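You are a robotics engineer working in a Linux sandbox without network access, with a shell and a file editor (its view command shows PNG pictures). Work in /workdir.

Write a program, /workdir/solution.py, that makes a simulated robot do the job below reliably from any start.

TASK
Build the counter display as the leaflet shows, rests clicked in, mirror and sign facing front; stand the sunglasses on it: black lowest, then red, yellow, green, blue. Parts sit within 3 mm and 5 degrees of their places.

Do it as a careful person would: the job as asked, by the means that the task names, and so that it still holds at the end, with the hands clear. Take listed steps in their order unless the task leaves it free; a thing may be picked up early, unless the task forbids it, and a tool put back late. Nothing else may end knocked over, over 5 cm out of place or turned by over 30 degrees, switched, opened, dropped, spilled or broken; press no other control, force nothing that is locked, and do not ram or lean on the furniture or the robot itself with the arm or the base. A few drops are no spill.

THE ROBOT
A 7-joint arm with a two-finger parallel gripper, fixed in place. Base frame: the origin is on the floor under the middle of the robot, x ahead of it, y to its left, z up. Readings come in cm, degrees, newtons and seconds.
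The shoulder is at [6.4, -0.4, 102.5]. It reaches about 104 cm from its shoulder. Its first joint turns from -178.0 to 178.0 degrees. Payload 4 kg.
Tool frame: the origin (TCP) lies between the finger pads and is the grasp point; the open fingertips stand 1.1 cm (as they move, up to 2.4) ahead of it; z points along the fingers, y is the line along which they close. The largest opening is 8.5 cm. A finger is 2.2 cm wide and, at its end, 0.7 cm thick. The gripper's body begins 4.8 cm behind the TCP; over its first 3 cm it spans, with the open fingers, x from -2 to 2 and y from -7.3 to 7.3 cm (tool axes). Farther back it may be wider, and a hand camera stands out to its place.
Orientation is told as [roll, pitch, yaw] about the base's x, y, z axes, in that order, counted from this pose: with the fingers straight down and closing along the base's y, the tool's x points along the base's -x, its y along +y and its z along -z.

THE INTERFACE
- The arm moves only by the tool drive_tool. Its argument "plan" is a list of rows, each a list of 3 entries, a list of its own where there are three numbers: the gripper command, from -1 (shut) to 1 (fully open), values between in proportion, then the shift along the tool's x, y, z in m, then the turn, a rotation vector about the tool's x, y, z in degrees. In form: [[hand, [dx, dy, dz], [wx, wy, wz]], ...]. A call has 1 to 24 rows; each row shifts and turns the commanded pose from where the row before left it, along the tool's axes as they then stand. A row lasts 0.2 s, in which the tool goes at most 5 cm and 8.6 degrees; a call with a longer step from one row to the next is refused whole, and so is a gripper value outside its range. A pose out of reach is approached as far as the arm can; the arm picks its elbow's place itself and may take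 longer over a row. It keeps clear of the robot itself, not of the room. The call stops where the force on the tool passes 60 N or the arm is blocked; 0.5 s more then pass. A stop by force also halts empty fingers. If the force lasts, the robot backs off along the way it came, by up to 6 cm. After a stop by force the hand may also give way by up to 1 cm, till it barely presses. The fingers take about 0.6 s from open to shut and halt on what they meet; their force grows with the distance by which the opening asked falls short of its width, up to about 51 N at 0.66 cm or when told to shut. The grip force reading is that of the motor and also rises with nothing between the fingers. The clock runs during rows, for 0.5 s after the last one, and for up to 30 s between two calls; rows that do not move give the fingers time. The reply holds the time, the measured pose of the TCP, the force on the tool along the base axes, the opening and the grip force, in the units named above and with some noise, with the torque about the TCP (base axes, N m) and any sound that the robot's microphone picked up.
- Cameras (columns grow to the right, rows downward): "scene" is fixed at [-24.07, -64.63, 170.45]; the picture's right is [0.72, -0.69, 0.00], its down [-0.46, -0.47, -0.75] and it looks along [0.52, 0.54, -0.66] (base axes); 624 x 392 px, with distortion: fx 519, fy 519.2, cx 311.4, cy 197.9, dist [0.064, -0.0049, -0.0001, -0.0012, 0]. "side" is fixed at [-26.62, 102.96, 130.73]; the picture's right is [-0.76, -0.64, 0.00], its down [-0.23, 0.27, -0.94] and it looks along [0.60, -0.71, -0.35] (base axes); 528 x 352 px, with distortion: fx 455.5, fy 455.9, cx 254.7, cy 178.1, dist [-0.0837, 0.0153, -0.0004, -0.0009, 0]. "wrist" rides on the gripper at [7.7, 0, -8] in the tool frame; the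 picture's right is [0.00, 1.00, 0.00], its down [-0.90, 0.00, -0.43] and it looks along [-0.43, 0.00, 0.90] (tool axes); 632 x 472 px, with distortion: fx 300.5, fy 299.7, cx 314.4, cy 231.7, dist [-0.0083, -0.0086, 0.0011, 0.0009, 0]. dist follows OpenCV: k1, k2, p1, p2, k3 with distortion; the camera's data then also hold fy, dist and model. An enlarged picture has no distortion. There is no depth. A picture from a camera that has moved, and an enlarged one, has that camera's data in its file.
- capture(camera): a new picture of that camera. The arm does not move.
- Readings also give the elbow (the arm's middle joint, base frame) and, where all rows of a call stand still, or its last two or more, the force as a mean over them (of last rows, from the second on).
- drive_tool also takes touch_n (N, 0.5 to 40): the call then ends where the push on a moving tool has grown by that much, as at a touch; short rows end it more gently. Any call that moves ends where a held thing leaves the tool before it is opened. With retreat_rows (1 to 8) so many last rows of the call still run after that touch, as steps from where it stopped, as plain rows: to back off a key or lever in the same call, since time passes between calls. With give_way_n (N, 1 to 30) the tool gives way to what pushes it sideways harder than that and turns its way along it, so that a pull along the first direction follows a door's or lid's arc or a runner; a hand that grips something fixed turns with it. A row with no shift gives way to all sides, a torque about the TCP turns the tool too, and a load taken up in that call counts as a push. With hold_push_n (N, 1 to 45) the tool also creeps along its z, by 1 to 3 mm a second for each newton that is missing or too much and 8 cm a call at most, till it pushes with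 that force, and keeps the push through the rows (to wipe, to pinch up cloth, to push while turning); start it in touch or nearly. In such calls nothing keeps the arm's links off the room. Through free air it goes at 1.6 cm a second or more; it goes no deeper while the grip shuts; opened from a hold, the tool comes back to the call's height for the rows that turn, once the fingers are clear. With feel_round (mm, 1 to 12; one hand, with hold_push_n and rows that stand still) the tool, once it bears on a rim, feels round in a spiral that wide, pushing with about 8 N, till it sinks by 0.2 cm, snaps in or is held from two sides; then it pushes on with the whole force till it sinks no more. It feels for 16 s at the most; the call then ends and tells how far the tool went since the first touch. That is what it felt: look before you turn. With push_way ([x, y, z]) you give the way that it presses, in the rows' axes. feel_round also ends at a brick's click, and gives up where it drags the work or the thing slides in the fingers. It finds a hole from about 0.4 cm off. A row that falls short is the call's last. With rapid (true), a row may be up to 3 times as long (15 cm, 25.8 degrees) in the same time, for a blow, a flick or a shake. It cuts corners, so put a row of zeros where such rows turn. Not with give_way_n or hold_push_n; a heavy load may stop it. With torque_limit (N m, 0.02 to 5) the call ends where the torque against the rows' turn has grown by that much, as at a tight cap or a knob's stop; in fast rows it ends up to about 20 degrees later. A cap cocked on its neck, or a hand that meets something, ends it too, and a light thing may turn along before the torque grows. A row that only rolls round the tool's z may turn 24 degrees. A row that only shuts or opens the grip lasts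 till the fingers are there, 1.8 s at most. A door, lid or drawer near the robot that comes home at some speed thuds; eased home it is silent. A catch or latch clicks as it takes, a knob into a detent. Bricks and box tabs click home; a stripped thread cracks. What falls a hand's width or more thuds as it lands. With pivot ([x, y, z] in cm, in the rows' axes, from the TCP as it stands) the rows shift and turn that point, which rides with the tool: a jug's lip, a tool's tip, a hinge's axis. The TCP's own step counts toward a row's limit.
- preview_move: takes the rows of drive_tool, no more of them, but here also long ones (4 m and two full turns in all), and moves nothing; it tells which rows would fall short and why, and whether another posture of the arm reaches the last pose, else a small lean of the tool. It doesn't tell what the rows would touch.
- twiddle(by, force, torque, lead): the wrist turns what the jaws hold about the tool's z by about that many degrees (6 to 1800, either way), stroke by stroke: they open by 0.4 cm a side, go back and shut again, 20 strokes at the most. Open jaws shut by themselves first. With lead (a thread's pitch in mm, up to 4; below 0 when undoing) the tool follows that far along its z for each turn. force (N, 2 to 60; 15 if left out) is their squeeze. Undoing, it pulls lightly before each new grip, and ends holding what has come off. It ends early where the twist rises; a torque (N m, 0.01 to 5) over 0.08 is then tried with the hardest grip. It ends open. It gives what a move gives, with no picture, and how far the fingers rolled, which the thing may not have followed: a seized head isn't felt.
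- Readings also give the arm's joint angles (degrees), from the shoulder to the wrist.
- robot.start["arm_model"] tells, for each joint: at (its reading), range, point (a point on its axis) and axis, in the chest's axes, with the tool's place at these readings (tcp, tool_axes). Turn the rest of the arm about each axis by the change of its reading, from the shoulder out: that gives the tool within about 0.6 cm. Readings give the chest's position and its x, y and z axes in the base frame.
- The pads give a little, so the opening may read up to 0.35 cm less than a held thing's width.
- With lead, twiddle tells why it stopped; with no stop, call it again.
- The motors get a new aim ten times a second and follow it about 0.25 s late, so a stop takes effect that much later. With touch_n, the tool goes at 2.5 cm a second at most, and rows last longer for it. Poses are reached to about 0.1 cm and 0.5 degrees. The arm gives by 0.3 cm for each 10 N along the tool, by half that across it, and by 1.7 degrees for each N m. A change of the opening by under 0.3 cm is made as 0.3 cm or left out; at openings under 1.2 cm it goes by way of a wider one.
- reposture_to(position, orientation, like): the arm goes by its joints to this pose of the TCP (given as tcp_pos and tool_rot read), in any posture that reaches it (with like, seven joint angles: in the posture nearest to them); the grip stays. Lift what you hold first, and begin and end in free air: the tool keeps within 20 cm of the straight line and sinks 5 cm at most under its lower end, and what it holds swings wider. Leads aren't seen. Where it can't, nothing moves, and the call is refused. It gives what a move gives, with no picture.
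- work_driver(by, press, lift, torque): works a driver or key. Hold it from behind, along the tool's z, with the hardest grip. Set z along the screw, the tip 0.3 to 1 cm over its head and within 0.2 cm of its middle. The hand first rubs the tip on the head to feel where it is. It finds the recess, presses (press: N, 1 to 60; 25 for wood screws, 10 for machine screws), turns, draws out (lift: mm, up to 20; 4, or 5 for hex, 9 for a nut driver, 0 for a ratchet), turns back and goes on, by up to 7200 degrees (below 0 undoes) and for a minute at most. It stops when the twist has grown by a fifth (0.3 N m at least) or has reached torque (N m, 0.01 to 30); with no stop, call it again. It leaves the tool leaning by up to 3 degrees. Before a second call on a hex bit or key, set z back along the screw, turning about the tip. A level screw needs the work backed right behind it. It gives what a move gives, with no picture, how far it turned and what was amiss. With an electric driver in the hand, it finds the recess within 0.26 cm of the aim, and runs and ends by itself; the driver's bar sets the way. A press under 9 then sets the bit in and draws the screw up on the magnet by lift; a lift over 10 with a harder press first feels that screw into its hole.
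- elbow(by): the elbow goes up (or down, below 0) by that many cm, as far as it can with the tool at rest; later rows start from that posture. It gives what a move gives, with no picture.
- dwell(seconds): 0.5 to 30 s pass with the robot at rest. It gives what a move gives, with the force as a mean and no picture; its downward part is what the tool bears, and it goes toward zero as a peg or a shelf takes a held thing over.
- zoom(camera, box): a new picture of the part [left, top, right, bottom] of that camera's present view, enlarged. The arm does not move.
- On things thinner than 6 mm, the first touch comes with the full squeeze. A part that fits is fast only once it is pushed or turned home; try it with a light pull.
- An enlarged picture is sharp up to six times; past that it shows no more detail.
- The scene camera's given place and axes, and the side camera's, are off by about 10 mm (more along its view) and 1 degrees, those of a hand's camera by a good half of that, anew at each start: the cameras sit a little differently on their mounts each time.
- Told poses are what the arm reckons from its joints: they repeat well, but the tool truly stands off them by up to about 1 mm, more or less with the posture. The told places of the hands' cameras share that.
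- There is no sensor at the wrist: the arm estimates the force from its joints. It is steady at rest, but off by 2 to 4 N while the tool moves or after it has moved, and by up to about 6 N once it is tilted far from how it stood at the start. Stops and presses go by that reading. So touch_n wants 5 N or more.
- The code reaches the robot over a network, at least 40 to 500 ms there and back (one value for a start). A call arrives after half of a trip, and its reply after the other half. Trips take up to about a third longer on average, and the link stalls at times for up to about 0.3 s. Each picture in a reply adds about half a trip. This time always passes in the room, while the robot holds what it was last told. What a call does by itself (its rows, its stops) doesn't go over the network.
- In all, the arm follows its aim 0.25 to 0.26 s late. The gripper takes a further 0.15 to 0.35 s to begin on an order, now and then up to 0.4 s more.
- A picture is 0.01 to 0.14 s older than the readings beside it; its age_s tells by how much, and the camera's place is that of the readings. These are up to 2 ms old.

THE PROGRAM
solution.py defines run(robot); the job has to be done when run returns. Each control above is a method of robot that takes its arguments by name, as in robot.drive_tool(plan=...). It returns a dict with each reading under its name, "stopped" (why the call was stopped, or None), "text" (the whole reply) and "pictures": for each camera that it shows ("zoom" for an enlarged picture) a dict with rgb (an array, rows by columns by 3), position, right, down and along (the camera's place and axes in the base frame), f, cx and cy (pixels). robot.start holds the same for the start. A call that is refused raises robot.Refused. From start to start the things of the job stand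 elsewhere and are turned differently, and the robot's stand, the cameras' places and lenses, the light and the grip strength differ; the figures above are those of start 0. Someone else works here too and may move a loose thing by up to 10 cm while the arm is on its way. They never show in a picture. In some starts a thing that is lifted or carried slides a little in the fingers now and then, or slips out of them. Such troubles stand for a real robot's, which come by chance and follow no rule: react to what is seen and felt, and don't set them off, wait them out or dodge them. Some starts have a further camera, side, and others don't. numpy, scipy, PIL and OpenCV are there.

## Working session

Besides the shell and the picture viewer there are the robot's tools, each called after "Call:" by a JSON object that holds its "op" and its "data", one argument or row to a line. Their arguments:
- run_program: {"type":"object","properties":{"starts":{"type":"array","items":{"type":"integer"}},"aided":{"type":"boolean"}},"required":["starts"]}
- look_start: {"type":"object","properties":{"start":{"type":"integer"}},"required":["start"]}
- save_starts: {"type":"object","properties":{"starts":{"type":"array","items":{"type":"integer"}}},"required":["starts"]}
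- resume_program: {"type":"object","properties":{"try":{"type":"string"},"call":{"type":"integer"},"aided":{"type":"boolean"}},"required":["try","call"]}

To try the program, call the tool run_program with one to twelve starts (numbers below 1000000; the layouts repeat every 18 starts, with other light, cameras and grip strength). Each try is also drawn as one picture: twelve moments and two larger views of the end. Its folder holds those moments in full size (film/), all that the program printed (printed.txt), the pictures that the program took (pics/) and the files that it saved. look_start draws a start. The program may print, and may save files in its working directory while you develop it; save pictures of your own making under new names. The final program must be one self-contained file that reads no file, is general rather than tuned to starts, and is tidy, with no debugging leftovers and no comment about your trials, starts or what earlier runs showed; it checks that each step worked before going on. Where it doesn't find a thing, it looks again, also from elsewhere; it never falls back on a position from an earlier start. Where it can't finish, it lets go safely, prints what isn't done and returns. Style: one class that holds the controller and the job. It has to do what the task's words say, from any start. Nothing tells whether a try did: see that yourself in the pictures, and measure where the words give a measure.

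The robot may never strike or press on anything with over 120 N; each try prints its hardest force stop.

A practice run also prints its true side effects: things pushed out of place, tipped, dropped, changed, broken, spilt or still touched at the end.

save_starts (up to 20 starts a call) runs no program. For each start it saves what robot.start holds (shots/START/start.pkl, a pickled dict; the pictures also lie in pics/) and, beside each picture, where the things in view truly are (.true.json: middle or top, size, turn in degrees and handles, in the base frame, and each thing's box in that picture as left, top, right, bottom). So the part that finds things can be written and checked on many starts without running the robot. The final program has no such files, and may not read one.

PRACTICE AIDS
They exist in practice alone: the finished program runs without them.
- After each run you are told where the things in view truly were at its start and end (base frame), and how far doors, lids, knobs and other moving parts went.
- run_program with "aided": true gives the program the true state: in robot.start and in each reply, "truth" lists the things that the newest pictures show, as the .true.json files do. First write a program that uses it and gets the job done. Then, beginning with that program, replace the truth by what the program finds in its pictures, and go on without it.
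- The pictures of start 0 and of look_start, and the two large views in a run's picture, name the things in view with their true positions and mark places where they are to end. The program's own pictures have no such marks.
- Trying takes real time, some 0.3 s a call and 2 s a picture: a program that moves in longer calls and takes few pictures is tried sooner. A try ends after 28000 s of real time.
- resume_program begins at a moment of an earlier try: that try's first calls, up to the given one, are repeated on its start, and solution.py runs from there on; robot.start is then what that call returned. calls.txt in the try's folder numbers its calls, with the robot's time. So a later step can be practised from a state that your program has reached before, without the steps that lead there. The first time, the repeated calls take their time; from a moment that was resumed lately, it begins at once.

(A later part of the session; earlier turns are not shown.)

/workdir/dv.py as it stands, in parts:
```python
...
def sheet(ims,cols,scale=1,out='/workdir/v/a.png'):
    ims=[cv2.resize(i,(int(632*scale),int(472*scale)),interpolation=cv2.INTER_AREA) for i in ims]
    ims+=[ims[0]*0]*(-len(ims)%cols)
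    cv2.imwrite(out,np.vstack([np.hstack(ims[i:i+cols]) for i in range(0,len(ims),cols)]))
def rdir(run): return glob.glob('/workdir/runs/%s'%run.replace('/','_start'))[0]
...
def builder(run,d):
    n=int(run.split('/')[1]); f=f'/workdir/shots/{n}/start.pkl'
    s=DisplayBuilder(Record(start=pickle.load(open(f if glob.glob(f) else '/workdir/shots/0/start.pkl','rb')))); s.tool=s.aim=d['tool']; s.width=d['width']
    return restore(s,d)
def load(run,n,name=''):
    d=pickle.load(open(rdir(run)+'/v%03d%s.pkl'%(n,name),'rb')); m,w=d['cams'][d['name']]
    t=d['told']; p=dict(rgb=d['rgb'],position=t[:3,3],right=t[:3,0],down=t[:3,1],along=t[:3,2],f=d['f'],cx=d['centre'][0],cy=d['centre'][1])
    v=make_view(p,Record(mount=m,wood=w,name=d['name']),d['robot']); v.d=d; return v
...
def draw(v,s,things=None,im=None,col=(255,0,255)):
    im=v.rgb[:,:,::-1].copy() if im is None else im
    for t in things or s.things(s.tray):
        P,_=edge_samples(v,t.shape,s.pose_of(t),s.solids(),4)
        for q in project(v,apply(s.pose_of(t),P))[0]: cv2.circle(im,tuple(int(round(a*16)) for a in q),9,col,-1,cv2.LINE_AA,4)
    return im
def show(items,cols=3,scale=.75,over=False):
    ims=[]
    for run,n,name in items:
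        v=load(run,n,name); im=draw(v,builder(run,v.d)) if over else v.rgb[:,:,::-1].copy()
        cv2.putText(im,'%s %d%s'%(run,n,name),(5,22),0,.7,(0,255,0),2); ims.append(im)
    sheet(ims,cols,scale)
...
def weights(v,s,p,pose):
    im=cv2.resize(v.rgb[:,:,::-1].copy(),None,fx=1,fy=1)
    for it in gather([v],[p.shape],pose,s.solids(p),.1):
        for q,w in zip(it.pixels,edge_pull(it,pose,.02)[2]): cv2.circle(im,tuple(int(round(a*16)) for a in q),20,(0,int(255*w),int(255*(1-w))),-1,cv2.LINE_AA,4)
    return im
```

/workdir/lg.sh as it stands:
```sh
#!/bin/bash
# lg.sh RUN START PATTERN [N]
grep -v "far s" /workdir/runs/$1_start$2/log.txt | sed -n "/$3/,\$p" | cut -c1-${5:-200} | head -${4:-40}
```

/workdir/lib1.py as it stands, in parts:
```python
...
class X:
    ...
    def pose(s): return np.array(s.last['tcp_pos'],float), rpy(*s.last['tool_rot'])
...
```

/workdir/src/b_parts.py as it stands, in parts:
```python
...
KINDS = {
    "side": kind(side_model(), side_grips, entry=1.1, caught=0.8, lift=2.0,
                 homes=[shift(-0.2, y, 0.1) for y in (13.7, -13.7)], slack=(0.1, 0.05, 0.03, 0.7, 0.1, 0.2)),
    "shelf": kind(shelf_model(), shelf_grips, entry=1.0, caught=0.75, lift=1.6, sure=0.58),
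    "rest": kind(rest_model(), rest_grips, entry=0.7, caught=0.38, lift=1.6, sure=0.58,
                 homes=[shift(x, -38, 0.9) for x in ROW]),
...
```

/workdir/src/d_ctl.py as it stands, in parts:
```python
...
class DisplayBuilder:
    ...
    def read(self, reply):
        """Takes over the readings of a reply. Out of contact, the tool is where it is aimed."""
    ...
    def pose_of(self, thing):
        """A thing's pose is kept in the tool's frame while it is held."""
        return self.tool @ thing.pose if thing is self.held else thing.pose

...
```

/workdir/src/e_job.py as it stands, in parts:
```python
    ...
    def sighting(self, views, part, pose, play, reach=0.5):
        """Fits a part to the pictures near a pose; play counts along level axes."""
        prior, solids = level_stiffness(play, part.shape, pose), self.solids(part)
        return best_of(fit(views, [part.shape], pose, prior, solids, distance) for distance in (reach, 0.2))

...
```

```bash
cd /workdir && ./lg.sh 032 18 "! t226" 62 165; ./lg.sh 032 28 "lost\|STOCK" 10 150;  ./lg.sh 032 28 "MOVE t[0-9]* c[0-9]* glasses 0" 12 150
```

```text
   ! t226.1 [50.26, 7.54, 90.61] [0.7, 1.0, 0.1] w 0.61 ['stopped in row 13: the held thing left the tool; the commanded pose is now ']
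   v33 t233 c143 q [  9  18  30 103 -34  68 -57] w 3.01
   v34 t236 c145 q [  84    6   42  128   35   39 -157] w 3.01
   v35 t238 c147 q [  60   33   34   86    4   72 -119] w 3.01
STOCK False 3 v35
  stock shelf  None 
   v36 t243 c149 q [  8  28  36  78  -7  80 -64] w 3.01
   v37 t247 c151 q [  58   17   27   88   10   77 -123] w 3.01
   v38 t252 c153 q [-61   8  -3 111 -25  56  71] w 3.01
   v39 t257 c155 q [ 46  19 -28 102  38  59 -92] w 3.01
   v40 t263 c158 q [ 18  43 -17  51  -1  93  59] w 3.01
   v41 t266 c160 q [-29   8 -12  98 -16  70 111] w 3.01
STOCK False 9 v41
  stock shelf  None 
MOVE t266 c160 shelf 2 from [8.49 28.03 0.00 | -0.2 -0.5 -0.0] grip 3.0 [0.   0.   0.15] dir [ 0.  0. -1.] cam [-0. -1.  0.] tilts 0 0 cost 0.0 
   v42 t278 c163 q [  43   56   22   58  -19   68 -114] w 4.61
   seen shelf True 0.64/0.59 0.64/0.59 240 [0.01 0.00 0.02 | -0.2 0.0 -179.9] TRUE[-0.04 -0.01 -0.03] y-90 t0
   v43 t281 c165 q [  43   60   21   62  -20   61 -112] w 4.61
   seen shelf True 0.67/0.61 0.67/0.61 202 [-0.06 0.00 0.01 | -0.0 0.0 -179.7] TRUE[-0.06 -0.01 -0.02] y-90 t0
   picked True w 3.01 F [ 0.1  2.1 -1.7]
   v44 t289 c169 q [ 27  29  25 100 -15  54 -85] w 3.01
   disp True 0.72 799 [-0.02 0.02 0.02 | 0.0 0.0 0.1] TRUE[-0.05  0.01  0.01] y-90 t1 TRUE[-0.05 -0.02  0.01] y-90 t0
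   held True 0.76/0.74 0.77/0.74 460 [0.07 0.03 0.02 | 0.2 -0.1 -0.5] slid [0.07 0.03 0.03 | 0.2 -0.1 -0.5] TRUE[-0.06 -0.02  0.01] y-90 t1
   v45 t291 c173 q [ 27  31  26 101 -17  52 -82] w 3.01
   disp True 0.73 840 [0.03 -0.03 0.01 | 0.0 0.0 -0.1] TRUE[-0.09  0.02  0.  ] y-90 t1 TRUE[-0.07  0.02 -0.01] y-90 t0
   held True 0.77/0.75 0.78/0.75 466 [0.01 0.01 0.00 | 2.8 0.1 0.1] slid [0.01 0.00 -0.00 | 2.9 0.1 0.1] TRUE[-0.15 -0.   -0.01] y-89 t3
   lowered left 0.83 F [-2.6 -7.3  5.7] lat [-0.57  0.31]
   v46 t318 c184 q [ 30  31  28 101 -14  52 -86] w 3.01
   disp True 0.40 790 [-0.29 0.12 0.02 | 0.0 0.0 -0.2] TRUE[-0.11 -0.01 -0.02] y-90 t3 TRUE[0.14 0.1  0.37] y-90 t4
   held True 0.43/0.31 0.59/0.50 469 [-0.03 0.05 -0.35 | 5.6 -0.1 0.2] slid [-0.03 0.05 -0.35 | 5.6 -0.1 0.2] TRUE[-0.06  0.    0.44] y-90 t8
   lowered left 0.92 F [ 3.3 -2.4  7. ] lat [-0.18 -0.05]
   v47 t346 c196 q [ 37  31  31  98  -9  56 -94] w 3.01
   disp True 0.44 741 [0.03 0.01 -0.00 | 0.0 0.0 0.1] TRUE[-0.13  0.58 -0.02] y-90 t1 TRUE[-0.1   0.59 -0.03] y-90 t0
   held True 0.54/0.43 0.74/0.58 446 [0.05 0.01 0.44 | 1.5 -0.1 -0.0] slid [0.05 0.01 0.44 | 1.5 -0.1 -0.0] TRUE[-0.1   0.   -0.04] y-90 t1
   v48 t349 c200 q [ 37  33  31 100  -9  53 -94] w 3.01
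   disp True 0.46 743 [0.00 0.13 -0.02 | 0.0 0.0 0.1] TRUE[-0.12  0.55 -0.  ] y-90 t1 TRUE[-0.11  0.56 -0.01] y-90 t1
   held True 0.67/0.54 0.66/0.44 457 [0.02 0.03 -0.02 | 0.9 -0.1 -0.1] slid [0.01 -0.00 0.00 | 1.6 0.0 0.2] TRUE[-0.12 -0.    0.02] y-90 t1
   lowered left 1.40 F [-2.2 -1.   4.6] lat [0.13 0.08]
   v49 t374 c210 q [ 38  34  32  99  -8  54 -95] w 3.01
   disp True 0.41 744 [-0.04 0.13 -0.00 | 0.0 0.0 -0.0] TRUE[-0.08  0.72  0.  ] y-90 t3 TRUE[-0.06  0.74 -0.01] y-90 t3
   held True 0.67/0.52 0.68/0.26 463 [-0.00 0.04 -0.01 | 1.5 -0.0 0.0] slid [-0.02 -0.16 -0.00 | 2.2 0.1 0.3] TRUE[-0.07  0.04  0.05] y-89 t2
   lowered left 1.36 F [-2.6 -1.4  5.7] lat [0.06 0.14]
   v50 t400 c221 q [ 40  33  33  98  -6  57 -97] w 3.01
   disp True 0.71 724 [0.02 0.34 0.02 | 0.0 0.0 0.0] TRUE[-0.09  0.07 -0.02] y-90 t1 TRUE[-0.07  0.09 -0.03] y-90 t0
   held True 0.80/0.75 0.80/0.76 444 [-0.01 -0.03 0.02 | 2.4 -0.1 0.1] slid [-0.01 -0.05 0.03 | 2.5 -0.1 0.2] TRUE[-0.13  0.09 -0.03] y-89 t2
   v51 t402 c225 q [ 42  35  33  98  -6  55 -99] w 3.01
   disp True 0.73 739 [0.00 0.05 0.00 | 0.0 0.0 -0.0] TRUE[-0.1   0.02 -0.02] y-90 t1 TRUE[-0.08  0.02 -0.03] y-90 t0
   held True 0.79/0.78 0.79/0.78 451 [-0.02 0.00 -0.01 | 0.4 -0.0 -0.0] slid [-0.02 0.00 -0.01 | 0.4 -0.0 -0.0] TRUE[-0.08  0.09 -0.01] y-90 t1
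   lowered left 0.86 F [ 5.2 -4.   3.6] lat [-0.02 -0.01]
   v52 t427 c234 q [  42   36   34   98   -6   56 -100] w 3.01
   disp True 0.53 727 [-0.13 0.06 0.02 | 0.0 0.0 -0.0] TRUE[-0.1   0.09 -0.04] y-90 t0 TRUE[-0.14  0.1   0.54] y-90 t1
   held True 0.42/0.31 0.67/0.55 445 [0.01 0.01 -0.10 | 6.2 -0.0 -0.4] slid [0.01 0.01 -0.10 | 6.2 -0.0 -0.4] TRUE[-0.09  0.04  0.15] y-90 t7
   lowered left 0.72 F [-0.4  0.6  4.7] lat [0.01 0.01]
   v53 t457 c245 q [  50   37   37   92   -1   65 -106] w 3.84
   disp True 0.68 818 [0.02 0.14 -0.05 | 0.0 0.0 -0.1] TRUE[-0.12  0.02  0.01] y-90 t1 TRUE[-0.08  0.05 -0.01] y-90 t0
   seated False 0.52/0.39 688 [0.03 -0.00 0.71 | 1.6 -0.9 -0.1] TRUE[-0.07 -0.09  0.23] y-90 t6
   v54 t461 c249 q [ 16  17  28 103 -34  65 -65] w 3.84
   v55 t464 c251 q [  78    7   46  126   26   31 -141] w 3.84
   v56 t466 c253 q [  60   33   36   89    3   69 -118] w 3.84
   seated False 0.70/0.67 1561 [0.03 -0.05 0.94 | 6.4 -0.4 -0.2] TRUE[-0.07  0.02  0.02] y-90 t6
MOVE t466 c255 shelf 2 from [-0.46 0.99 9.76 | 6.4 -0.4 -0.1] grip 3.0 [0.   0.   0.15] dir [ 0.  0. -1.] cam [-0. -1.  0.] tilts 0 0 cost 0.0 
   v57 t472 c257 q [ 24  26  27 100 -21  58 -78] w 4.64
STOCK False 6 v7
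  stock shelf  [-9.53 27.99 0.01 | 0.0 -0.0 0.1] TRUE[ 0.17 -0.08 -0.07] y-90 t0
  stock shelf  [-3.50 28.00 0.05 | 0.0 0.0 0.0] TRUE[ 0.14 -0.09 -0.11] y-90 t0
  stock shelf  [2.50 28.00 0.00 | 0.0 -0.0 0.0] TRUE[ 0.14 -0.09 -0.07] y-90 t0
  stock shelf  [-16.62 22.20 -0.02 | 0.0 -0.0 176.3] TRUE[ 0.16 -0.08 -0.05] y86 t0
  stock shelf  [8.50 28.00 0.02 | -0.1 -0.1 -0.1] TRUE[ 0.15 -0.1  -0.08] y-90 t0
  stock glasses black [-3.02 -24.77 -0.80 | 2.6 3.0 -0.2] TRUE[ 5.59 -0.41  0.79] y-90 t4
  stock glasses red [-15.22 -25.21 0.07 | 0.0 3.1 -0.3] TRUE[-0.22 -0.07 -0.08] y-90 t4
  stock glasses yellow [8.73 -25.20 0.02 | 0.1 3.3 -0.1] TRUE[-0.18 -0.1  -0.03] y-90 t4
  stock glasses green [-9.28 -25.21 0.01 | 0.0 3.7 -0.3] TRUE[-0.18 -0.08 -0.01] y-90 t4
MOVE t568 c395 glasses 0 from [-3.02 -24.77 -0.80 | 2.6 3.0 -0.2] grip 1.3 [ 0.25 -3.6   3.75] dir [ 0.  0. -1.] cam [-0. -1.  0.] tilts 2 3 cost 0.0 
   v69 t574 c397 q [ -8  39  20  92 -18  54 -55] w 2.88
   seen glasses False 0.23/0.08 432 [-0.06 0.08 -0.01 | -0.0 -0.1 0.2] TRUE[ 5.69 -0.41  0.79] y-90 t6
   picked False w 2.88 F [-1.6 -0.3  1.1]
   v70 t578 c400 q [-25  30  16  81 -28  82 -44] w 2.88
   v71 t580 c402 q [-14   6  22 118 -32  47 -36] w 2.88
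   v72 t582 c404 q [  42   25   37  100    9   58 -101] w 2.88
  stock not glasses False 0.35/0.21 682 [0.02 -0.46 0.00 | -3.6 -4.7 -0.2] TRUE[ 5.69 -0.41  0.79] y-90 t6
  stock not glasses False 0.12/0.10 690 [0.00 0.13 -0.04 | 1.9 0.4 -0.2] 
STOCK True 3 v72
  stock glasses black [-2.83 -25.65 -0.38 | -5.8 -4.8 -0.6] TRUE[5.82 0.11 0.36] y-90 t6
  stock glasses blue [-26.40 13.47 -0.58 | 141.4 62.3 46.0] TRUE[ 23.44 -36.57   4.03] y-90 t6
```

```bash
cd /workdir && cat > t.py <<'E'
exec(open('/workdir/dv.py').read())
show([('032/18',n,'') for n in (33,34,35,37,41,44)],3,.75)
E
python3 t.py; python3 - <<'E'
import pickle
d=pickle.load(open('/workdir/runs/032_start18/v034.pkl','rb'))
print([(t['centre'],t['yaw'],t['tilt']) for t in d['truth'] if 'shelf' in t['name']])
E
grep -n "t22[0-9]\." runs/032_start18/moves.txt | cut -c1-170
```

```text
[([45.3, 7.6, 81.7], -90.0, 0), ([40.5, 7.5, 78.9], -90.0, 0), ([46.8, 35.5, 75.6], -90.0, 0), ([51.7, 8.3, 81.5], -79.0, 27), ([58.8, 35.5, 75.6], -90.0, 0)]
78:136 drive_ 2 t221.3 [52.88, 35.49, 77.4] [-0.2, 0.0, 89.9] F [1.0, 1.1, 1.0] w 3.01 
79:137 drive_ 5 touch_n t222.9 [52.91, 35.49, 79.03] [-0.2, 0.0, 89.9] F [0.9, 0.9, -2.6] w 3.01 
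80:138 drive_ 15 t226.1 [50.26, 7.54, 90.61] [0.1, 0.0, 90.3] F [0.7, 1.0, 0.1] w 0.61 stopped in row 13: the held thing left the tool; t
81:139 drive_ 4 t227.5 [50.3, 7.52, 92.13] [0.1, 0.0, 90.4] F [1.6, 1.6, -1.4] w 0.0 
82:140 drive_ 2 t229.1 [50.29, 7.52, 92.12] [0.1, 0.0, 90.4] F [1.6, 1.6, -1.4] w 3.01 
```

View /workdir/v/a.png

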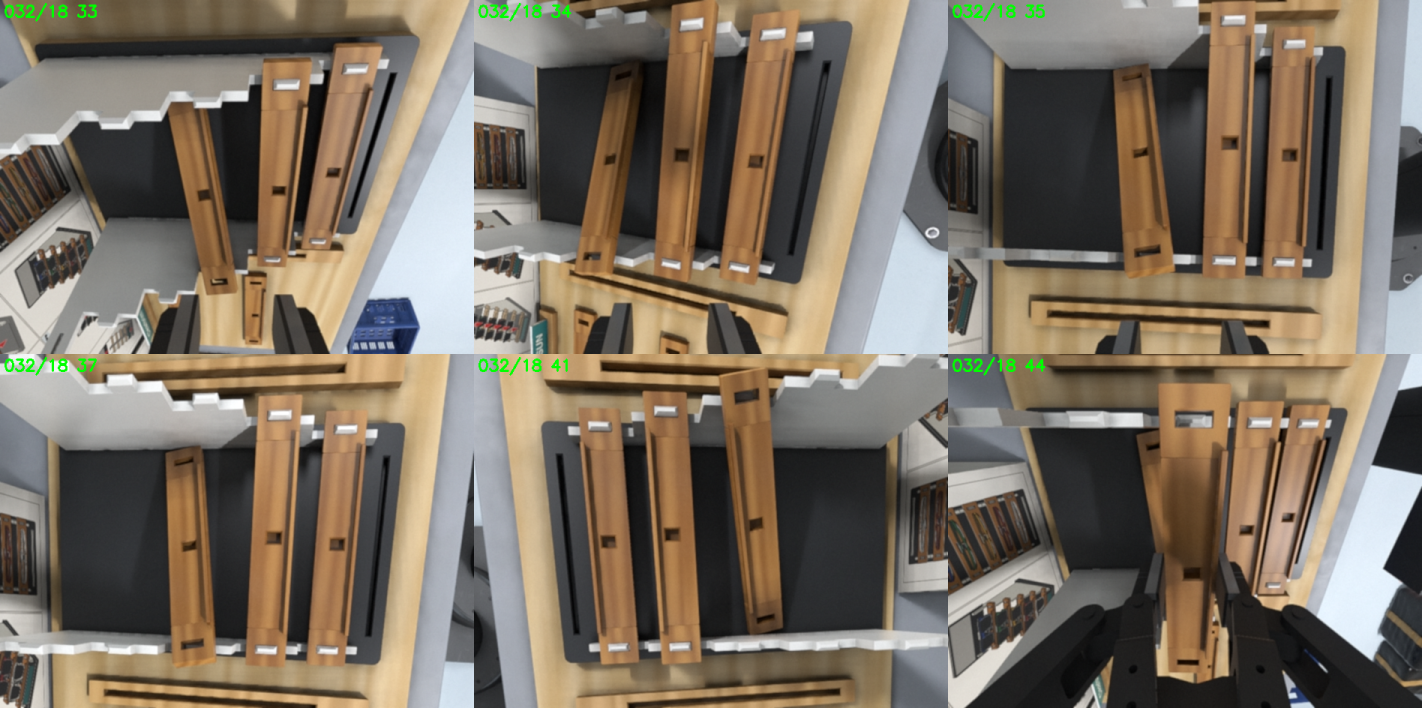

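```bash
cd /workdir && ./lg.sh 032 22 "MOVE t[0-9]* c[0-9]* rest 0" 22 150; echo ...; ./lg.sh 032 22 "MOVE t[0-9]* c[0-9]* rest 4" 16 150; cat > t.py <<'E'
exec(open('/workdir/dv.py').read())
ims=[]
for run,n,name in [('032/22',47,''),('032/22',67,''),('032/22',81,''),('032/27',43,'')]:
    v=load(run,n,name); s=builder(run,v.d); ims+= [weights(v,s,s.held,s.pose_of(s.held))]
sheet(ims,2,1)
E
python3 t.py
```

```text
MOVE t296 c194 rest 0 from [-14.96 -37.89 0.90 | -0.0 -0.0 0.1] grip 1.2 [-0.72  0.    0.85] dir [ 0.  0. -1.] cam [-1.  0.  0.] tilts 0 0 cost 0.0 
   v41 t302 c196 q [ -10   32   44  116  -32   44 -106] w 2.84
   seen rest True 0.73/0.63 226 [0.16 -0.09 0.01 | -0.0 -0.1 -0.1] TRUE[-0.19  0.04  0.05] y-90 t0
   picked False w 2.84 F [ 1.1  0.  -0.6]
   v42 t311 c201 q [ -13   24   50   95  -26   75 -111] w 2.84
   v43 t314 c203 q [-43   9  46 123 -44  63 -68] w 2.84
   v44 t327 c207 q [ -7   5  -6 123  35  51 160] w 2.84
STOCK True 3 v44
MOVE t327 c207 rest 0 from [-14.77 -38.01 0.95 | 0.0 -0.1 -0.5] grip 1.2 [-0.72  0.    0.85] dir [ 0.  0. -1.] cam [ 1. -0.  0.] tilts 0 0 cost 0.0 
   v45 t335 c210 q [-25  28  24 116 -17  40  59] w 2.84
   seen rest True 0.69/0.50 225 [-0.28 0.03 -0.01 | 0.0 0.3 -0.9] TRUE[0.05 0.05 0.03] y-92 t0
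   picked True w 1.19 F [-0.8 -0.3  0.3]
   v46 t348 c217 q [ 31  23  14 120 -10  37 -10] w 1.19
   disp True 0.73 801 [-0.09 -0.10 0.03 | 0.0 0.0 -0.0] TRUE[ 0.18  0.2  -0.09] y-90 t0
   held True 0.18/0.07 0.63/0.52 119 [-0.06 -0.13 0.10 | -0.4 0.5 -1.5] slid [-0.06 -0.13 0.10 | -0.4 0.5 -1.5] TRUE[ 0.11  0.16 -0.01] y-90 t1
   v47 t352 c221 q [ 30  26  13 121 -10  34  -8] w 1.19
   disp True 0.77 620 [0.04 0.01 0.03 | 0.0 0.0 0.0] TRUE[ 0.14  0.21 -0.11] y-90 t0
   held False 0.21/0.14 0.20/0.17 78 [0.00 -0.00 0.00 | 0.0 0.0 -0.0] slid [-0.52 -0.11 0.10 | 0.5 -15.4 -1.6] TRUE[ 0.13  0.12 -0.05] y-88 t1
   v48 t357 c226 q [ 30  25  13 121 -10  33  -8] w 1.19
   disp True 0.77 623 [0.01 0.01 0.01 | 0.0 0.0 -0.0] TRUE[ 0.14  0.2  -0.12] y-90 t0
   held True 0.58/0.34 0.57/0.36 145 [0.04 0.03 -0.00 | 0.3 -0.1 0.2] slid [0.05 0.03 -0.00 | 0.2 -0.3 0.1] TRUE[ 0.12  0.14 -0.03] y-88 t1
   lowered left 0.15 F [ 2.5 -4.3  8.3] lat [-0.03  0.07]
...
MOVE t504 c323 rest 4 from [-5.19 -34.67 1.01 | -78.3 -90.0 -174.6] grip 2.8 [0.33 0.   0.7 ] dir [-0.98  0.   -0.21] cam [-0.  0.  1.] tilts 0 0 cost
   v62 t511 c325 q [-16  44  34  90 -31  67 -12] w 4.36
   seen rest True 0.86/0.84 192 [0.02 -0.15 -0.19 | 0.3 0.1 0.0] 
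   v63 t517 c329 q [-16  48  32  94 -34  59  -9] w 4.36
   seen rest True 0.87/0.85 186 [0.03 0.01 0.01 | 0.1 0.1 0.0] 
   picked True w 2.81 F [-0.3  0.2 -2. ]
   v64 t531 c334 q [ -82   75   19  134  -90   96 -152] w 2.81
   held True 0.17/0.08 0.23/0.11 168 [-0.09 0.08 0.06 | -0.5 0.0 0.5] slid [0.31 -0.05 0.55 | 0.8 -8.5 1.0] 
   v65 t535 c338 q [ -82   79   18  133  -91   97 -150] w 2.81
   held True 0.65/0.42 0.69/0.45 197 [-0.00 0.00 0.01 | 0.1 0.1 0.0] slid [0.00 0.00 0.03 | 0.1 0.1 0.0] 
   lowered left 0.41 F [8.8 0.6 7.9] lat [-0.41 -0.23]
   v66 t562 c349 q [ -83   79   17  133  -91   96 -149] w 2.81
   held True 0.60/0.35 0.58/0.28 192 [-0.00 -0.03 -0.05 | 0.1 -0.2 0.1] slid [-0.07 -0.01 -0.16 | 0.0 -0.9 -0.0] 
   ! t573.9 [32.38, -25.64, 77.32] [-3.0, -0.7, 3.3] w 2.81 ['stopped in row 4: it sank and bears again, or is held from two sides; the c']
   lowered left 0.38 F [-0.7  0.9  3. ] lat [-0.27 -0.16]
   v67 t576 c357 q [ -83   76   18  135  -90   96 -150] w 2.81
```

View /workdir/v/a.png

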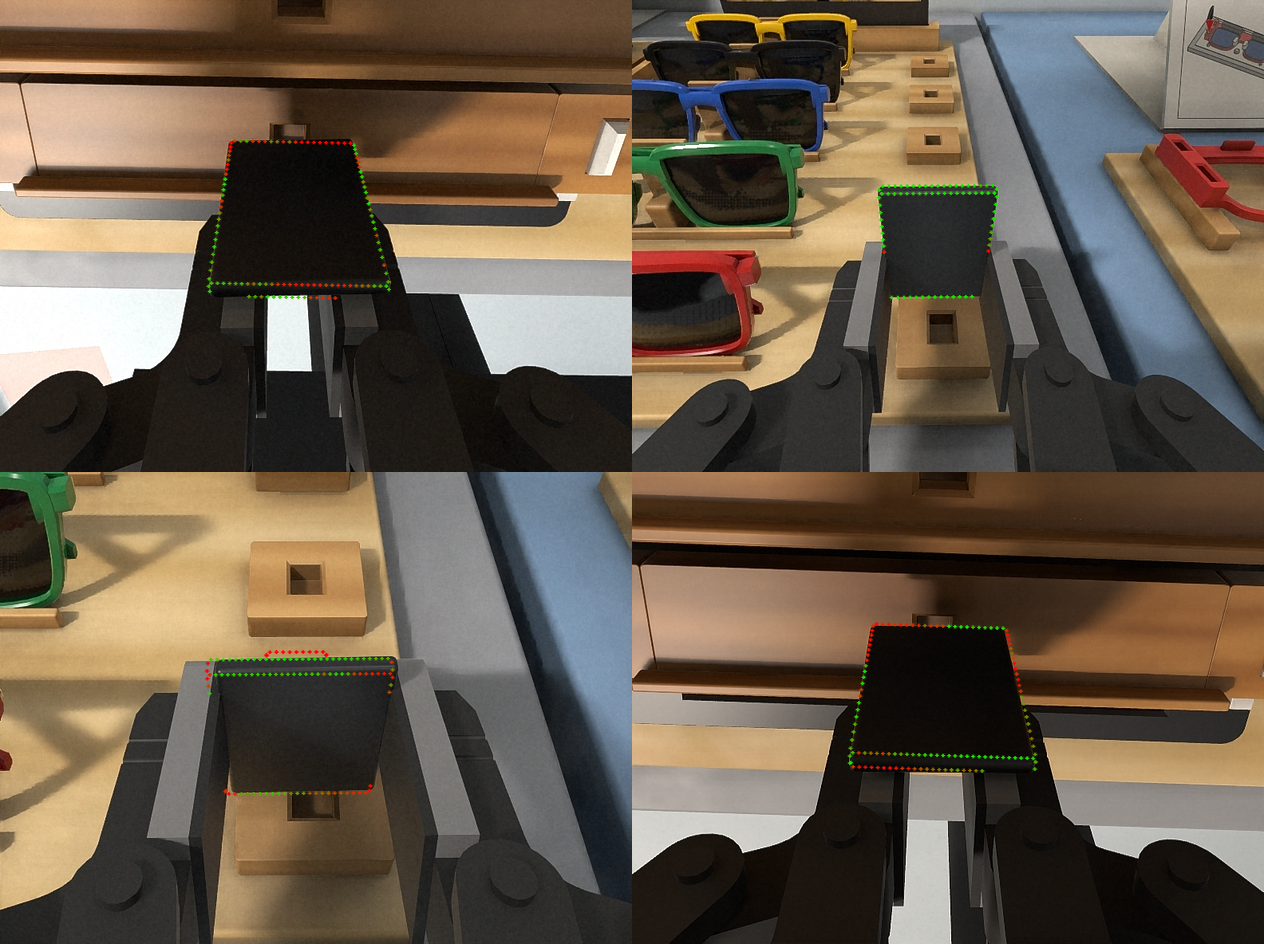

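```bash
cd /workdir && awk '$1>=195 && $1<=200' runs/032_start22/moves.txt | cut -c1-170; ./lg.sh 032 22 "MOVE t[0-9]* c[0-9]* glasses 4" 36 150; ./lg.sh 032 29 "MOVE t[0-9]* c[0-9]* rest 4" 12 150
```

```text
195 drive_ 19 t302.3 [34.48, -25.4, 84.45] [0.1, 0.0, 0.3] F [-0.2, -0.9, -0.7] w 2.84 
197 drive_ 8 touch_n t304.7 [34.9, -25.55, 82.25] [0.1, -0.1, 0.3] F [-0.5, 0.0, -1.1] w 2.84 stopped in row 4: the force on the tool changed by
198 drive_ 8 touch_n t307.8 [34.86, -25.55, 87.3] [0.1, -0.1, 0.3] F [1.1, 0.0, -0.6] w 2.84 
199 drive_ 4 t309.3 [34.83, -25.55, 92.29] [0.1, -0.1, 0.3] F [0.7, 0.1, 0.0] w 2.84 
200 drive_ 5 t311.0 [37.2, -28.32, 99.67] [6.7, -5.0, -0.8] F [0.3, -0.1, -2.0] w 2.84 
MOVE t978 c629 glasses 4 from [-3.62 -25.58 0.61 | 0.4 2.4 -0.9] grip 0.4 [-0.23  3.    4.52] dir [ 0.  0. -1.] cam [-0. -1.  0.] tilts 2 7 cost 9.5 
   v116 t982 c631 q [ -7  27  10 107  -6  48 -74] w 2.05
   seen glasses True 0.48/0.13 416 [0.11 -0.17 0.00 | 0.0 0.3 -0.6] TRUE[-0.19  0.01 -0.59] y-90 t6
   picked False w 1.48 F [ 1.  -1.1 -2.6]
   v117 t998 c640 q [-34  25   8  89 -24  79 -41] w 1.48
   v118 t1000 c642 q [-40   6   9 120 -34  55 -24] w 1.48
   v119 t1004 c644 q [  26   16   11  109   23   58 -117] w 1.48
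STOCK True 3 v119
MOVE t1004 c644 glasses 4 from [-3.56 -25.37 0.60 | 0.3 3.4 -0.6] grip 0.4 [-0.23  3.    4.52] dir [ 0.  0. -1.] cam [0. 1. 0.] tilts 2 7 cost 9.5 
   v120 t1011 c647 q [-35  32 -31 104  20  52  81] w 2.02
   seen glasses True 0.58/0.18 459 [0.01 0.09 -0.01 | 0.0 0.4 -0.1] TRUE[-0.17 -0.23 -0.56] y-90 t6
   picked False w 1.48 F [-1.4 -2.  -1.4]
   v121 t1026 c655 q [-68  39 -39  81   2  76 122] w 1.48
   v122 t1028 c657 q [-120   20  -68  128  -22   34  159] w 1.48
   v123 t1032 c659 q [-23  16 -36 106  36  65  61] w 1.48
STOCK True 3 v123
MOVE t1032 c659 glasses 4 from [-3.59 -25.47 0.24 | -0.8 4.2 -0.6] grip 0.4 [-0.23 -3.    4.52] dir [ 0.  0. -1.] cam [ 0. -1.  0.] tilts 2 7 cost 9.5
   v124 t1039 c662 q [-20  30   1 101   1  51 -66] w 2.02
   seen glasses True 0.61/0.23 324 [0.09 -0.07 0.00 | -0.0 0.0 -0.0] TRUE[-0.24  0.14 -0.21] y-90 t6
   picked True w 0.43 F [ 1.  -1.6 -2.8]
   v125 t1051 c668 q [  8  27  -5  79   4  67 -99] w 0.43
   disp True 0.68 2049 [-0.02 -0.02 -0.02 | 0.0 0.0 0.1] TRUE[ 0.11  0.04 -0.03] y-91 t0
   held True 0.54/0.44 0.60/0.52 340 [-0.08 0.15 -0.22 | 0.6 0.3 0.4] slid [-0.08 0.15 -0.22 | 0.6 0.3 0.4] TRUE[-0.17  0.03  0.04] y-89 t7
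   v126 t1054 c672 q [   8   27   -4   81    4   65 -100] w 0.43
   disp True 0.67 1824 [-0.01 0.00 0.04 | 0.0 0.0 -0.0] TRUE[ 0.12  0.02 -0.07] y-91 t0
   held True 0.58/0.49 0.60/0.47 371 [0.02 0.01 0.00 | -0.1 -0.1 -0.2] slid [0.02 0.02 0.01 | -0.3 -0.0 -0.4] TRUE[-0.16  0.03 -0.02] y-90 t7
   lowered left 0.01 F [ 1.6 -0.4  5.3] lat [-0.05  0.1 ]
   v127 t1066 c681 q [   9   26   -4   78    4   70 -100] w 1.3
   disp True 0.68 2076 [-0.03 0.00 -0.03 | 0.0 0.0 0.1] TRUE[ 0.09 -0.01 -0.04] y-90 t0
   seated True 0.60/0.47 651 [-0.00 0.06 0.07 | 0.4 2.5 1.0] TRUE[-0.18  0.02  0.01] y-90 t4
   v128 t1070 c685 q [-13  11  -4  82 -22  86 -81] w 1.3
   v129 t1073 c687 q [  46    9   -8   91   28   80 -146] w 1.3
   v130 t1075 c689 q [  41   33   -4   54   22  105 -131] w 1.3
   disp True 0.67 2530 [0.02 -0.10 -0.05 | 0.0 0.0 -0.0]
   seated False 0.74/0.59 158 [0.10 0.03 0.70 | -0.1 0.2 -0.2] TRUE[ 0.11  0.14 -0.7 ] y-90 t0
   v131 t1075 c690 q [  41   33   -4   54   22  105 -131] w 1.3
MOVE t457 c296 rest 4 from [-23.00 -43.14 1.09 | -93.2 -24.1 -37.7] grip 0.3 [0.85 0.26 3.25] dir [ 0.    0.87 -0.5 ] cam [-0. -1. -1.] tilts 0 0 cost
   ! t468.9 [31.03, -32.88, 95.43] [-1.3, 1.1, -1.3] w 2.08 ['out of reach, approached as far as the arm can: row 9 (row 9: joint 6, 7 at']
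   picked False w 2.08 F [-1.3  1.1 -1.3]
   ! t469.8 [31.0, -32.81, 95.55] [-1.1, 1.0, -1.3] w 2.08 ['out of reach, approached as far as the arm can: row 1 (row 1: joint 6, 7 at']
   v57 t484 c303 q [ -84   34  -38   78    9   80 -133] w 2.08
   v58 t486 c305 q [-136   20  -56  116  -20   50  -86] w 2.08
   v59 t490 c307 q [ -35    8  -13  117   29   51 -175] w 2.08
  stock not rest False 0.13/0.11 198 [-0.05 -0.24 -0.08 | 0.1 -1.1 1.9] 
  stock not rest False 0.10/0.07 142 [0.03 -0.03 0.06 | -0.5 1.3 0.4] 
  stock not rest False 0.07/0.04 130 [0.16 -0.05 0.06 | 0.6 -0.4 0.0] 
  stock not rest False 0.06/0.05 83 [0.06 -0.13 0.09 | 0.5 0.3 -0.2] 
  stock not rest False 0.10/0.07 50 [0.27 0.05 0.08 | -0.7 0.1 1.0] 
```

```bash
cd /workdir && cat > t15.py <<'E'
exec(open('/workdir/dv.py').read())
def surveyed(run):
    ns=range(2,8); V=[load(run,n) for n in ns]
    f=sorted(glob.glob(rdir(run)+'/s_*.pkl'),key=lambda f:int(f.split('s_')[-1][:-4]))[0]
    s=builder(run,pickle.load(open(f,'rb')))
    for v in V: v.camera=s.wrist; v.pose=v.told@s.wrist.mount
    return s,V
if 't15' in sys.argv[0]:
  for run in ('032/22','032/28'):
    s,V=surveyed(run); G=[p for p in s.parts if p.name=='glasses']
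    for p,h in zip(G,KINDS['glasses'].homes): p.pose=s.tray.pose@h
    for k,p in enumerate(G):
        row=[]
        for j,h in enumerate(KINDS['glasses'].homes):
            q=G[j]; old=q.shape; q.shape=p.shape
            f=s.sighting(V,q,q.pose,(0.4,0.4,0.08,0.5,1.5,3),.5); l=s.sighting(V,q,f.pose,(0.8,0.8,0.5,8,8,8),0.8); q.shape=old
            row.append('%.2f/%.2f>%.2f'%(f.support,f.weakest,l.support))
        print(run,p.colour[:3],*row)
E
python3 t15.py; ./lg.sh 032 29 "stock not\|STOCK" 16 130;  cat > t.py <<'E'
exec(open('/workdir/t15.py').read())
s,V=surveyed('032/29'); R=[p for p in s.parts if p.name=='rest' and p.pose[2,2]<.95]
ims=[draw(V[i],s,R) for i in (0,2)]
s,V=surveyed('032/28'); R=[p for p in s.parts if p.name=='glasses' and p.pose is not None]
ims+=[draw(V[i],s,R[:1]) for i in (0,2)]
sheet(ims,2,.9)
E
python3 t.py
```

```text
032/22 bla 0.18/0.10>0.19 0.17/0.08>0.17 0.32/0.13>0.32 0.66/0.37>0.66 0.17/0.12>0.18
032/22 red 0.74/0.56>0.74 0.17/0.08>0.17 0.16/0.07>0.17 0.16/0.11>0.16 0.16/0.12>0.17
032/22 yel 0.17/0.10>0.18 0.17/0.08>0.17 0.16/0.07>0.17 0.16/0.11>0.16 0.68/0.54>0.68
032/22 gre 0.17/0.10>0.18 0.72/0.42>0.72 0.16/0.07>0.17 0.16/0.11>0.16 0.16/0.12>0.17
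032/22 blu 0.17/0.10>0.18 0.17/0.08>0.17 0.68/0.37>0.67 0.16/0.11>0.16 0.16/0.12>0.17
032/28 bla 0.19/0.09>0.20 0.17/0.09>0.18 0.33/0.15>0.38 0.66/0.36>0.66 0.17/0.12>0.17
032/28 red 0.73/0.44>0.75 0.17/0.09>0.17 0.17/0.09>0.17 0.15/0.10>0.15 0.17/0.11>0.17
032/28 yel 0.17/0.09>0.19 0.17/0.09>0.17 0.17/0.09>0.17 0.15/0.10>0.15 0.70/0.53>0.69
032/28 gre 0.17/0.09>0.19 0.72/0.43>0.72 0.17/0.09>0.17 0.15/0.10>0.15 0.17/0.11>0.17
032/28 blu 0.17/0.09>0.19 0.17/0.09>0.17 0.68/0.36>0.68 0.15/0.10>0.15 0.17/0.11>0.17
  stock not rest False 0.09/0.06 69 [-0.03 -0.07 0.04 | 0.6 1.8 0.9] 
  stock not glasses False 0.21/0.11 394 [0.07 0.00 0.06 | 0.0 -0.8 -0.3] TRUE[17.76  0.16  0.02] y-90 t4
  stock not glasses False 0.17/0.09 377 [-0.02 0.02 0.04 | 0.6 -0.1 -0.2] TRUE[-6.24  0.16  0.02] y-90 t4
  stock not glasses False 0.16/0.08 405 [0.12 0.09 -0.06 | 0.8 -1.8 -0.1] TRUE[11.76  0.17  0.02] y-90 t4
  stock not glasses False 0.16/0.10 398 [0.04 0.01 -0.07 | -0.6 -0.3 -0.5] TRUE[-12.24   0.18   0.02] y-90 t4
  stock not glasses False 0.17/0.11 414 [0.07 -0.02 -0.03 | 0.2 -1.0 -0.1] TRUE[-12.24   0.18   0.02] y-90 t4
  stock not rest False 0.09/0.06 69 [-0.03 -0.07 0.04 | 0.6 1.8 0.9] 
  stock not glasses False 0.21/0.11 394 [0.07 0.00 0.06 | 0.0 -0.8 -0.3] 
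  stock not glasses False 0.17/0.09 376 [-0.03 0.02 0.05 | 0.6 0.1 -0.2] 
  stock not glasses False 0.34/0.11 387 [0.36 0.03 -0.00 | -1.1 -5.0 -0.3] 
  stock not glasses False 0.17/0.09 376 [-0.03 0.02 0.04 | 0.6 0.1 -0.2] 
  stock not glasses False 0.16/0.08 405 [0.12 0.09 -0.06 | 0.8 -1.8 -0.1] 
STOCK True 6 v7
  stock shelf  [-3.49 28.00 0.04 | 0.0 -0.0 0.1] TRUE[-0.03  0.17 -0.09] y-90 t0
  stock shelf  [-9.52 27.98 0.02 | -0.0 -0.0 0.1] TRUE[ 0.    0.18 -0.07] y-90 t0
  stock shelf  [-15.51 28.00 0.04 | -0.0 -0.0 0.0] TRUE[-0.01  0.15 -0.08] y-90 t0
```

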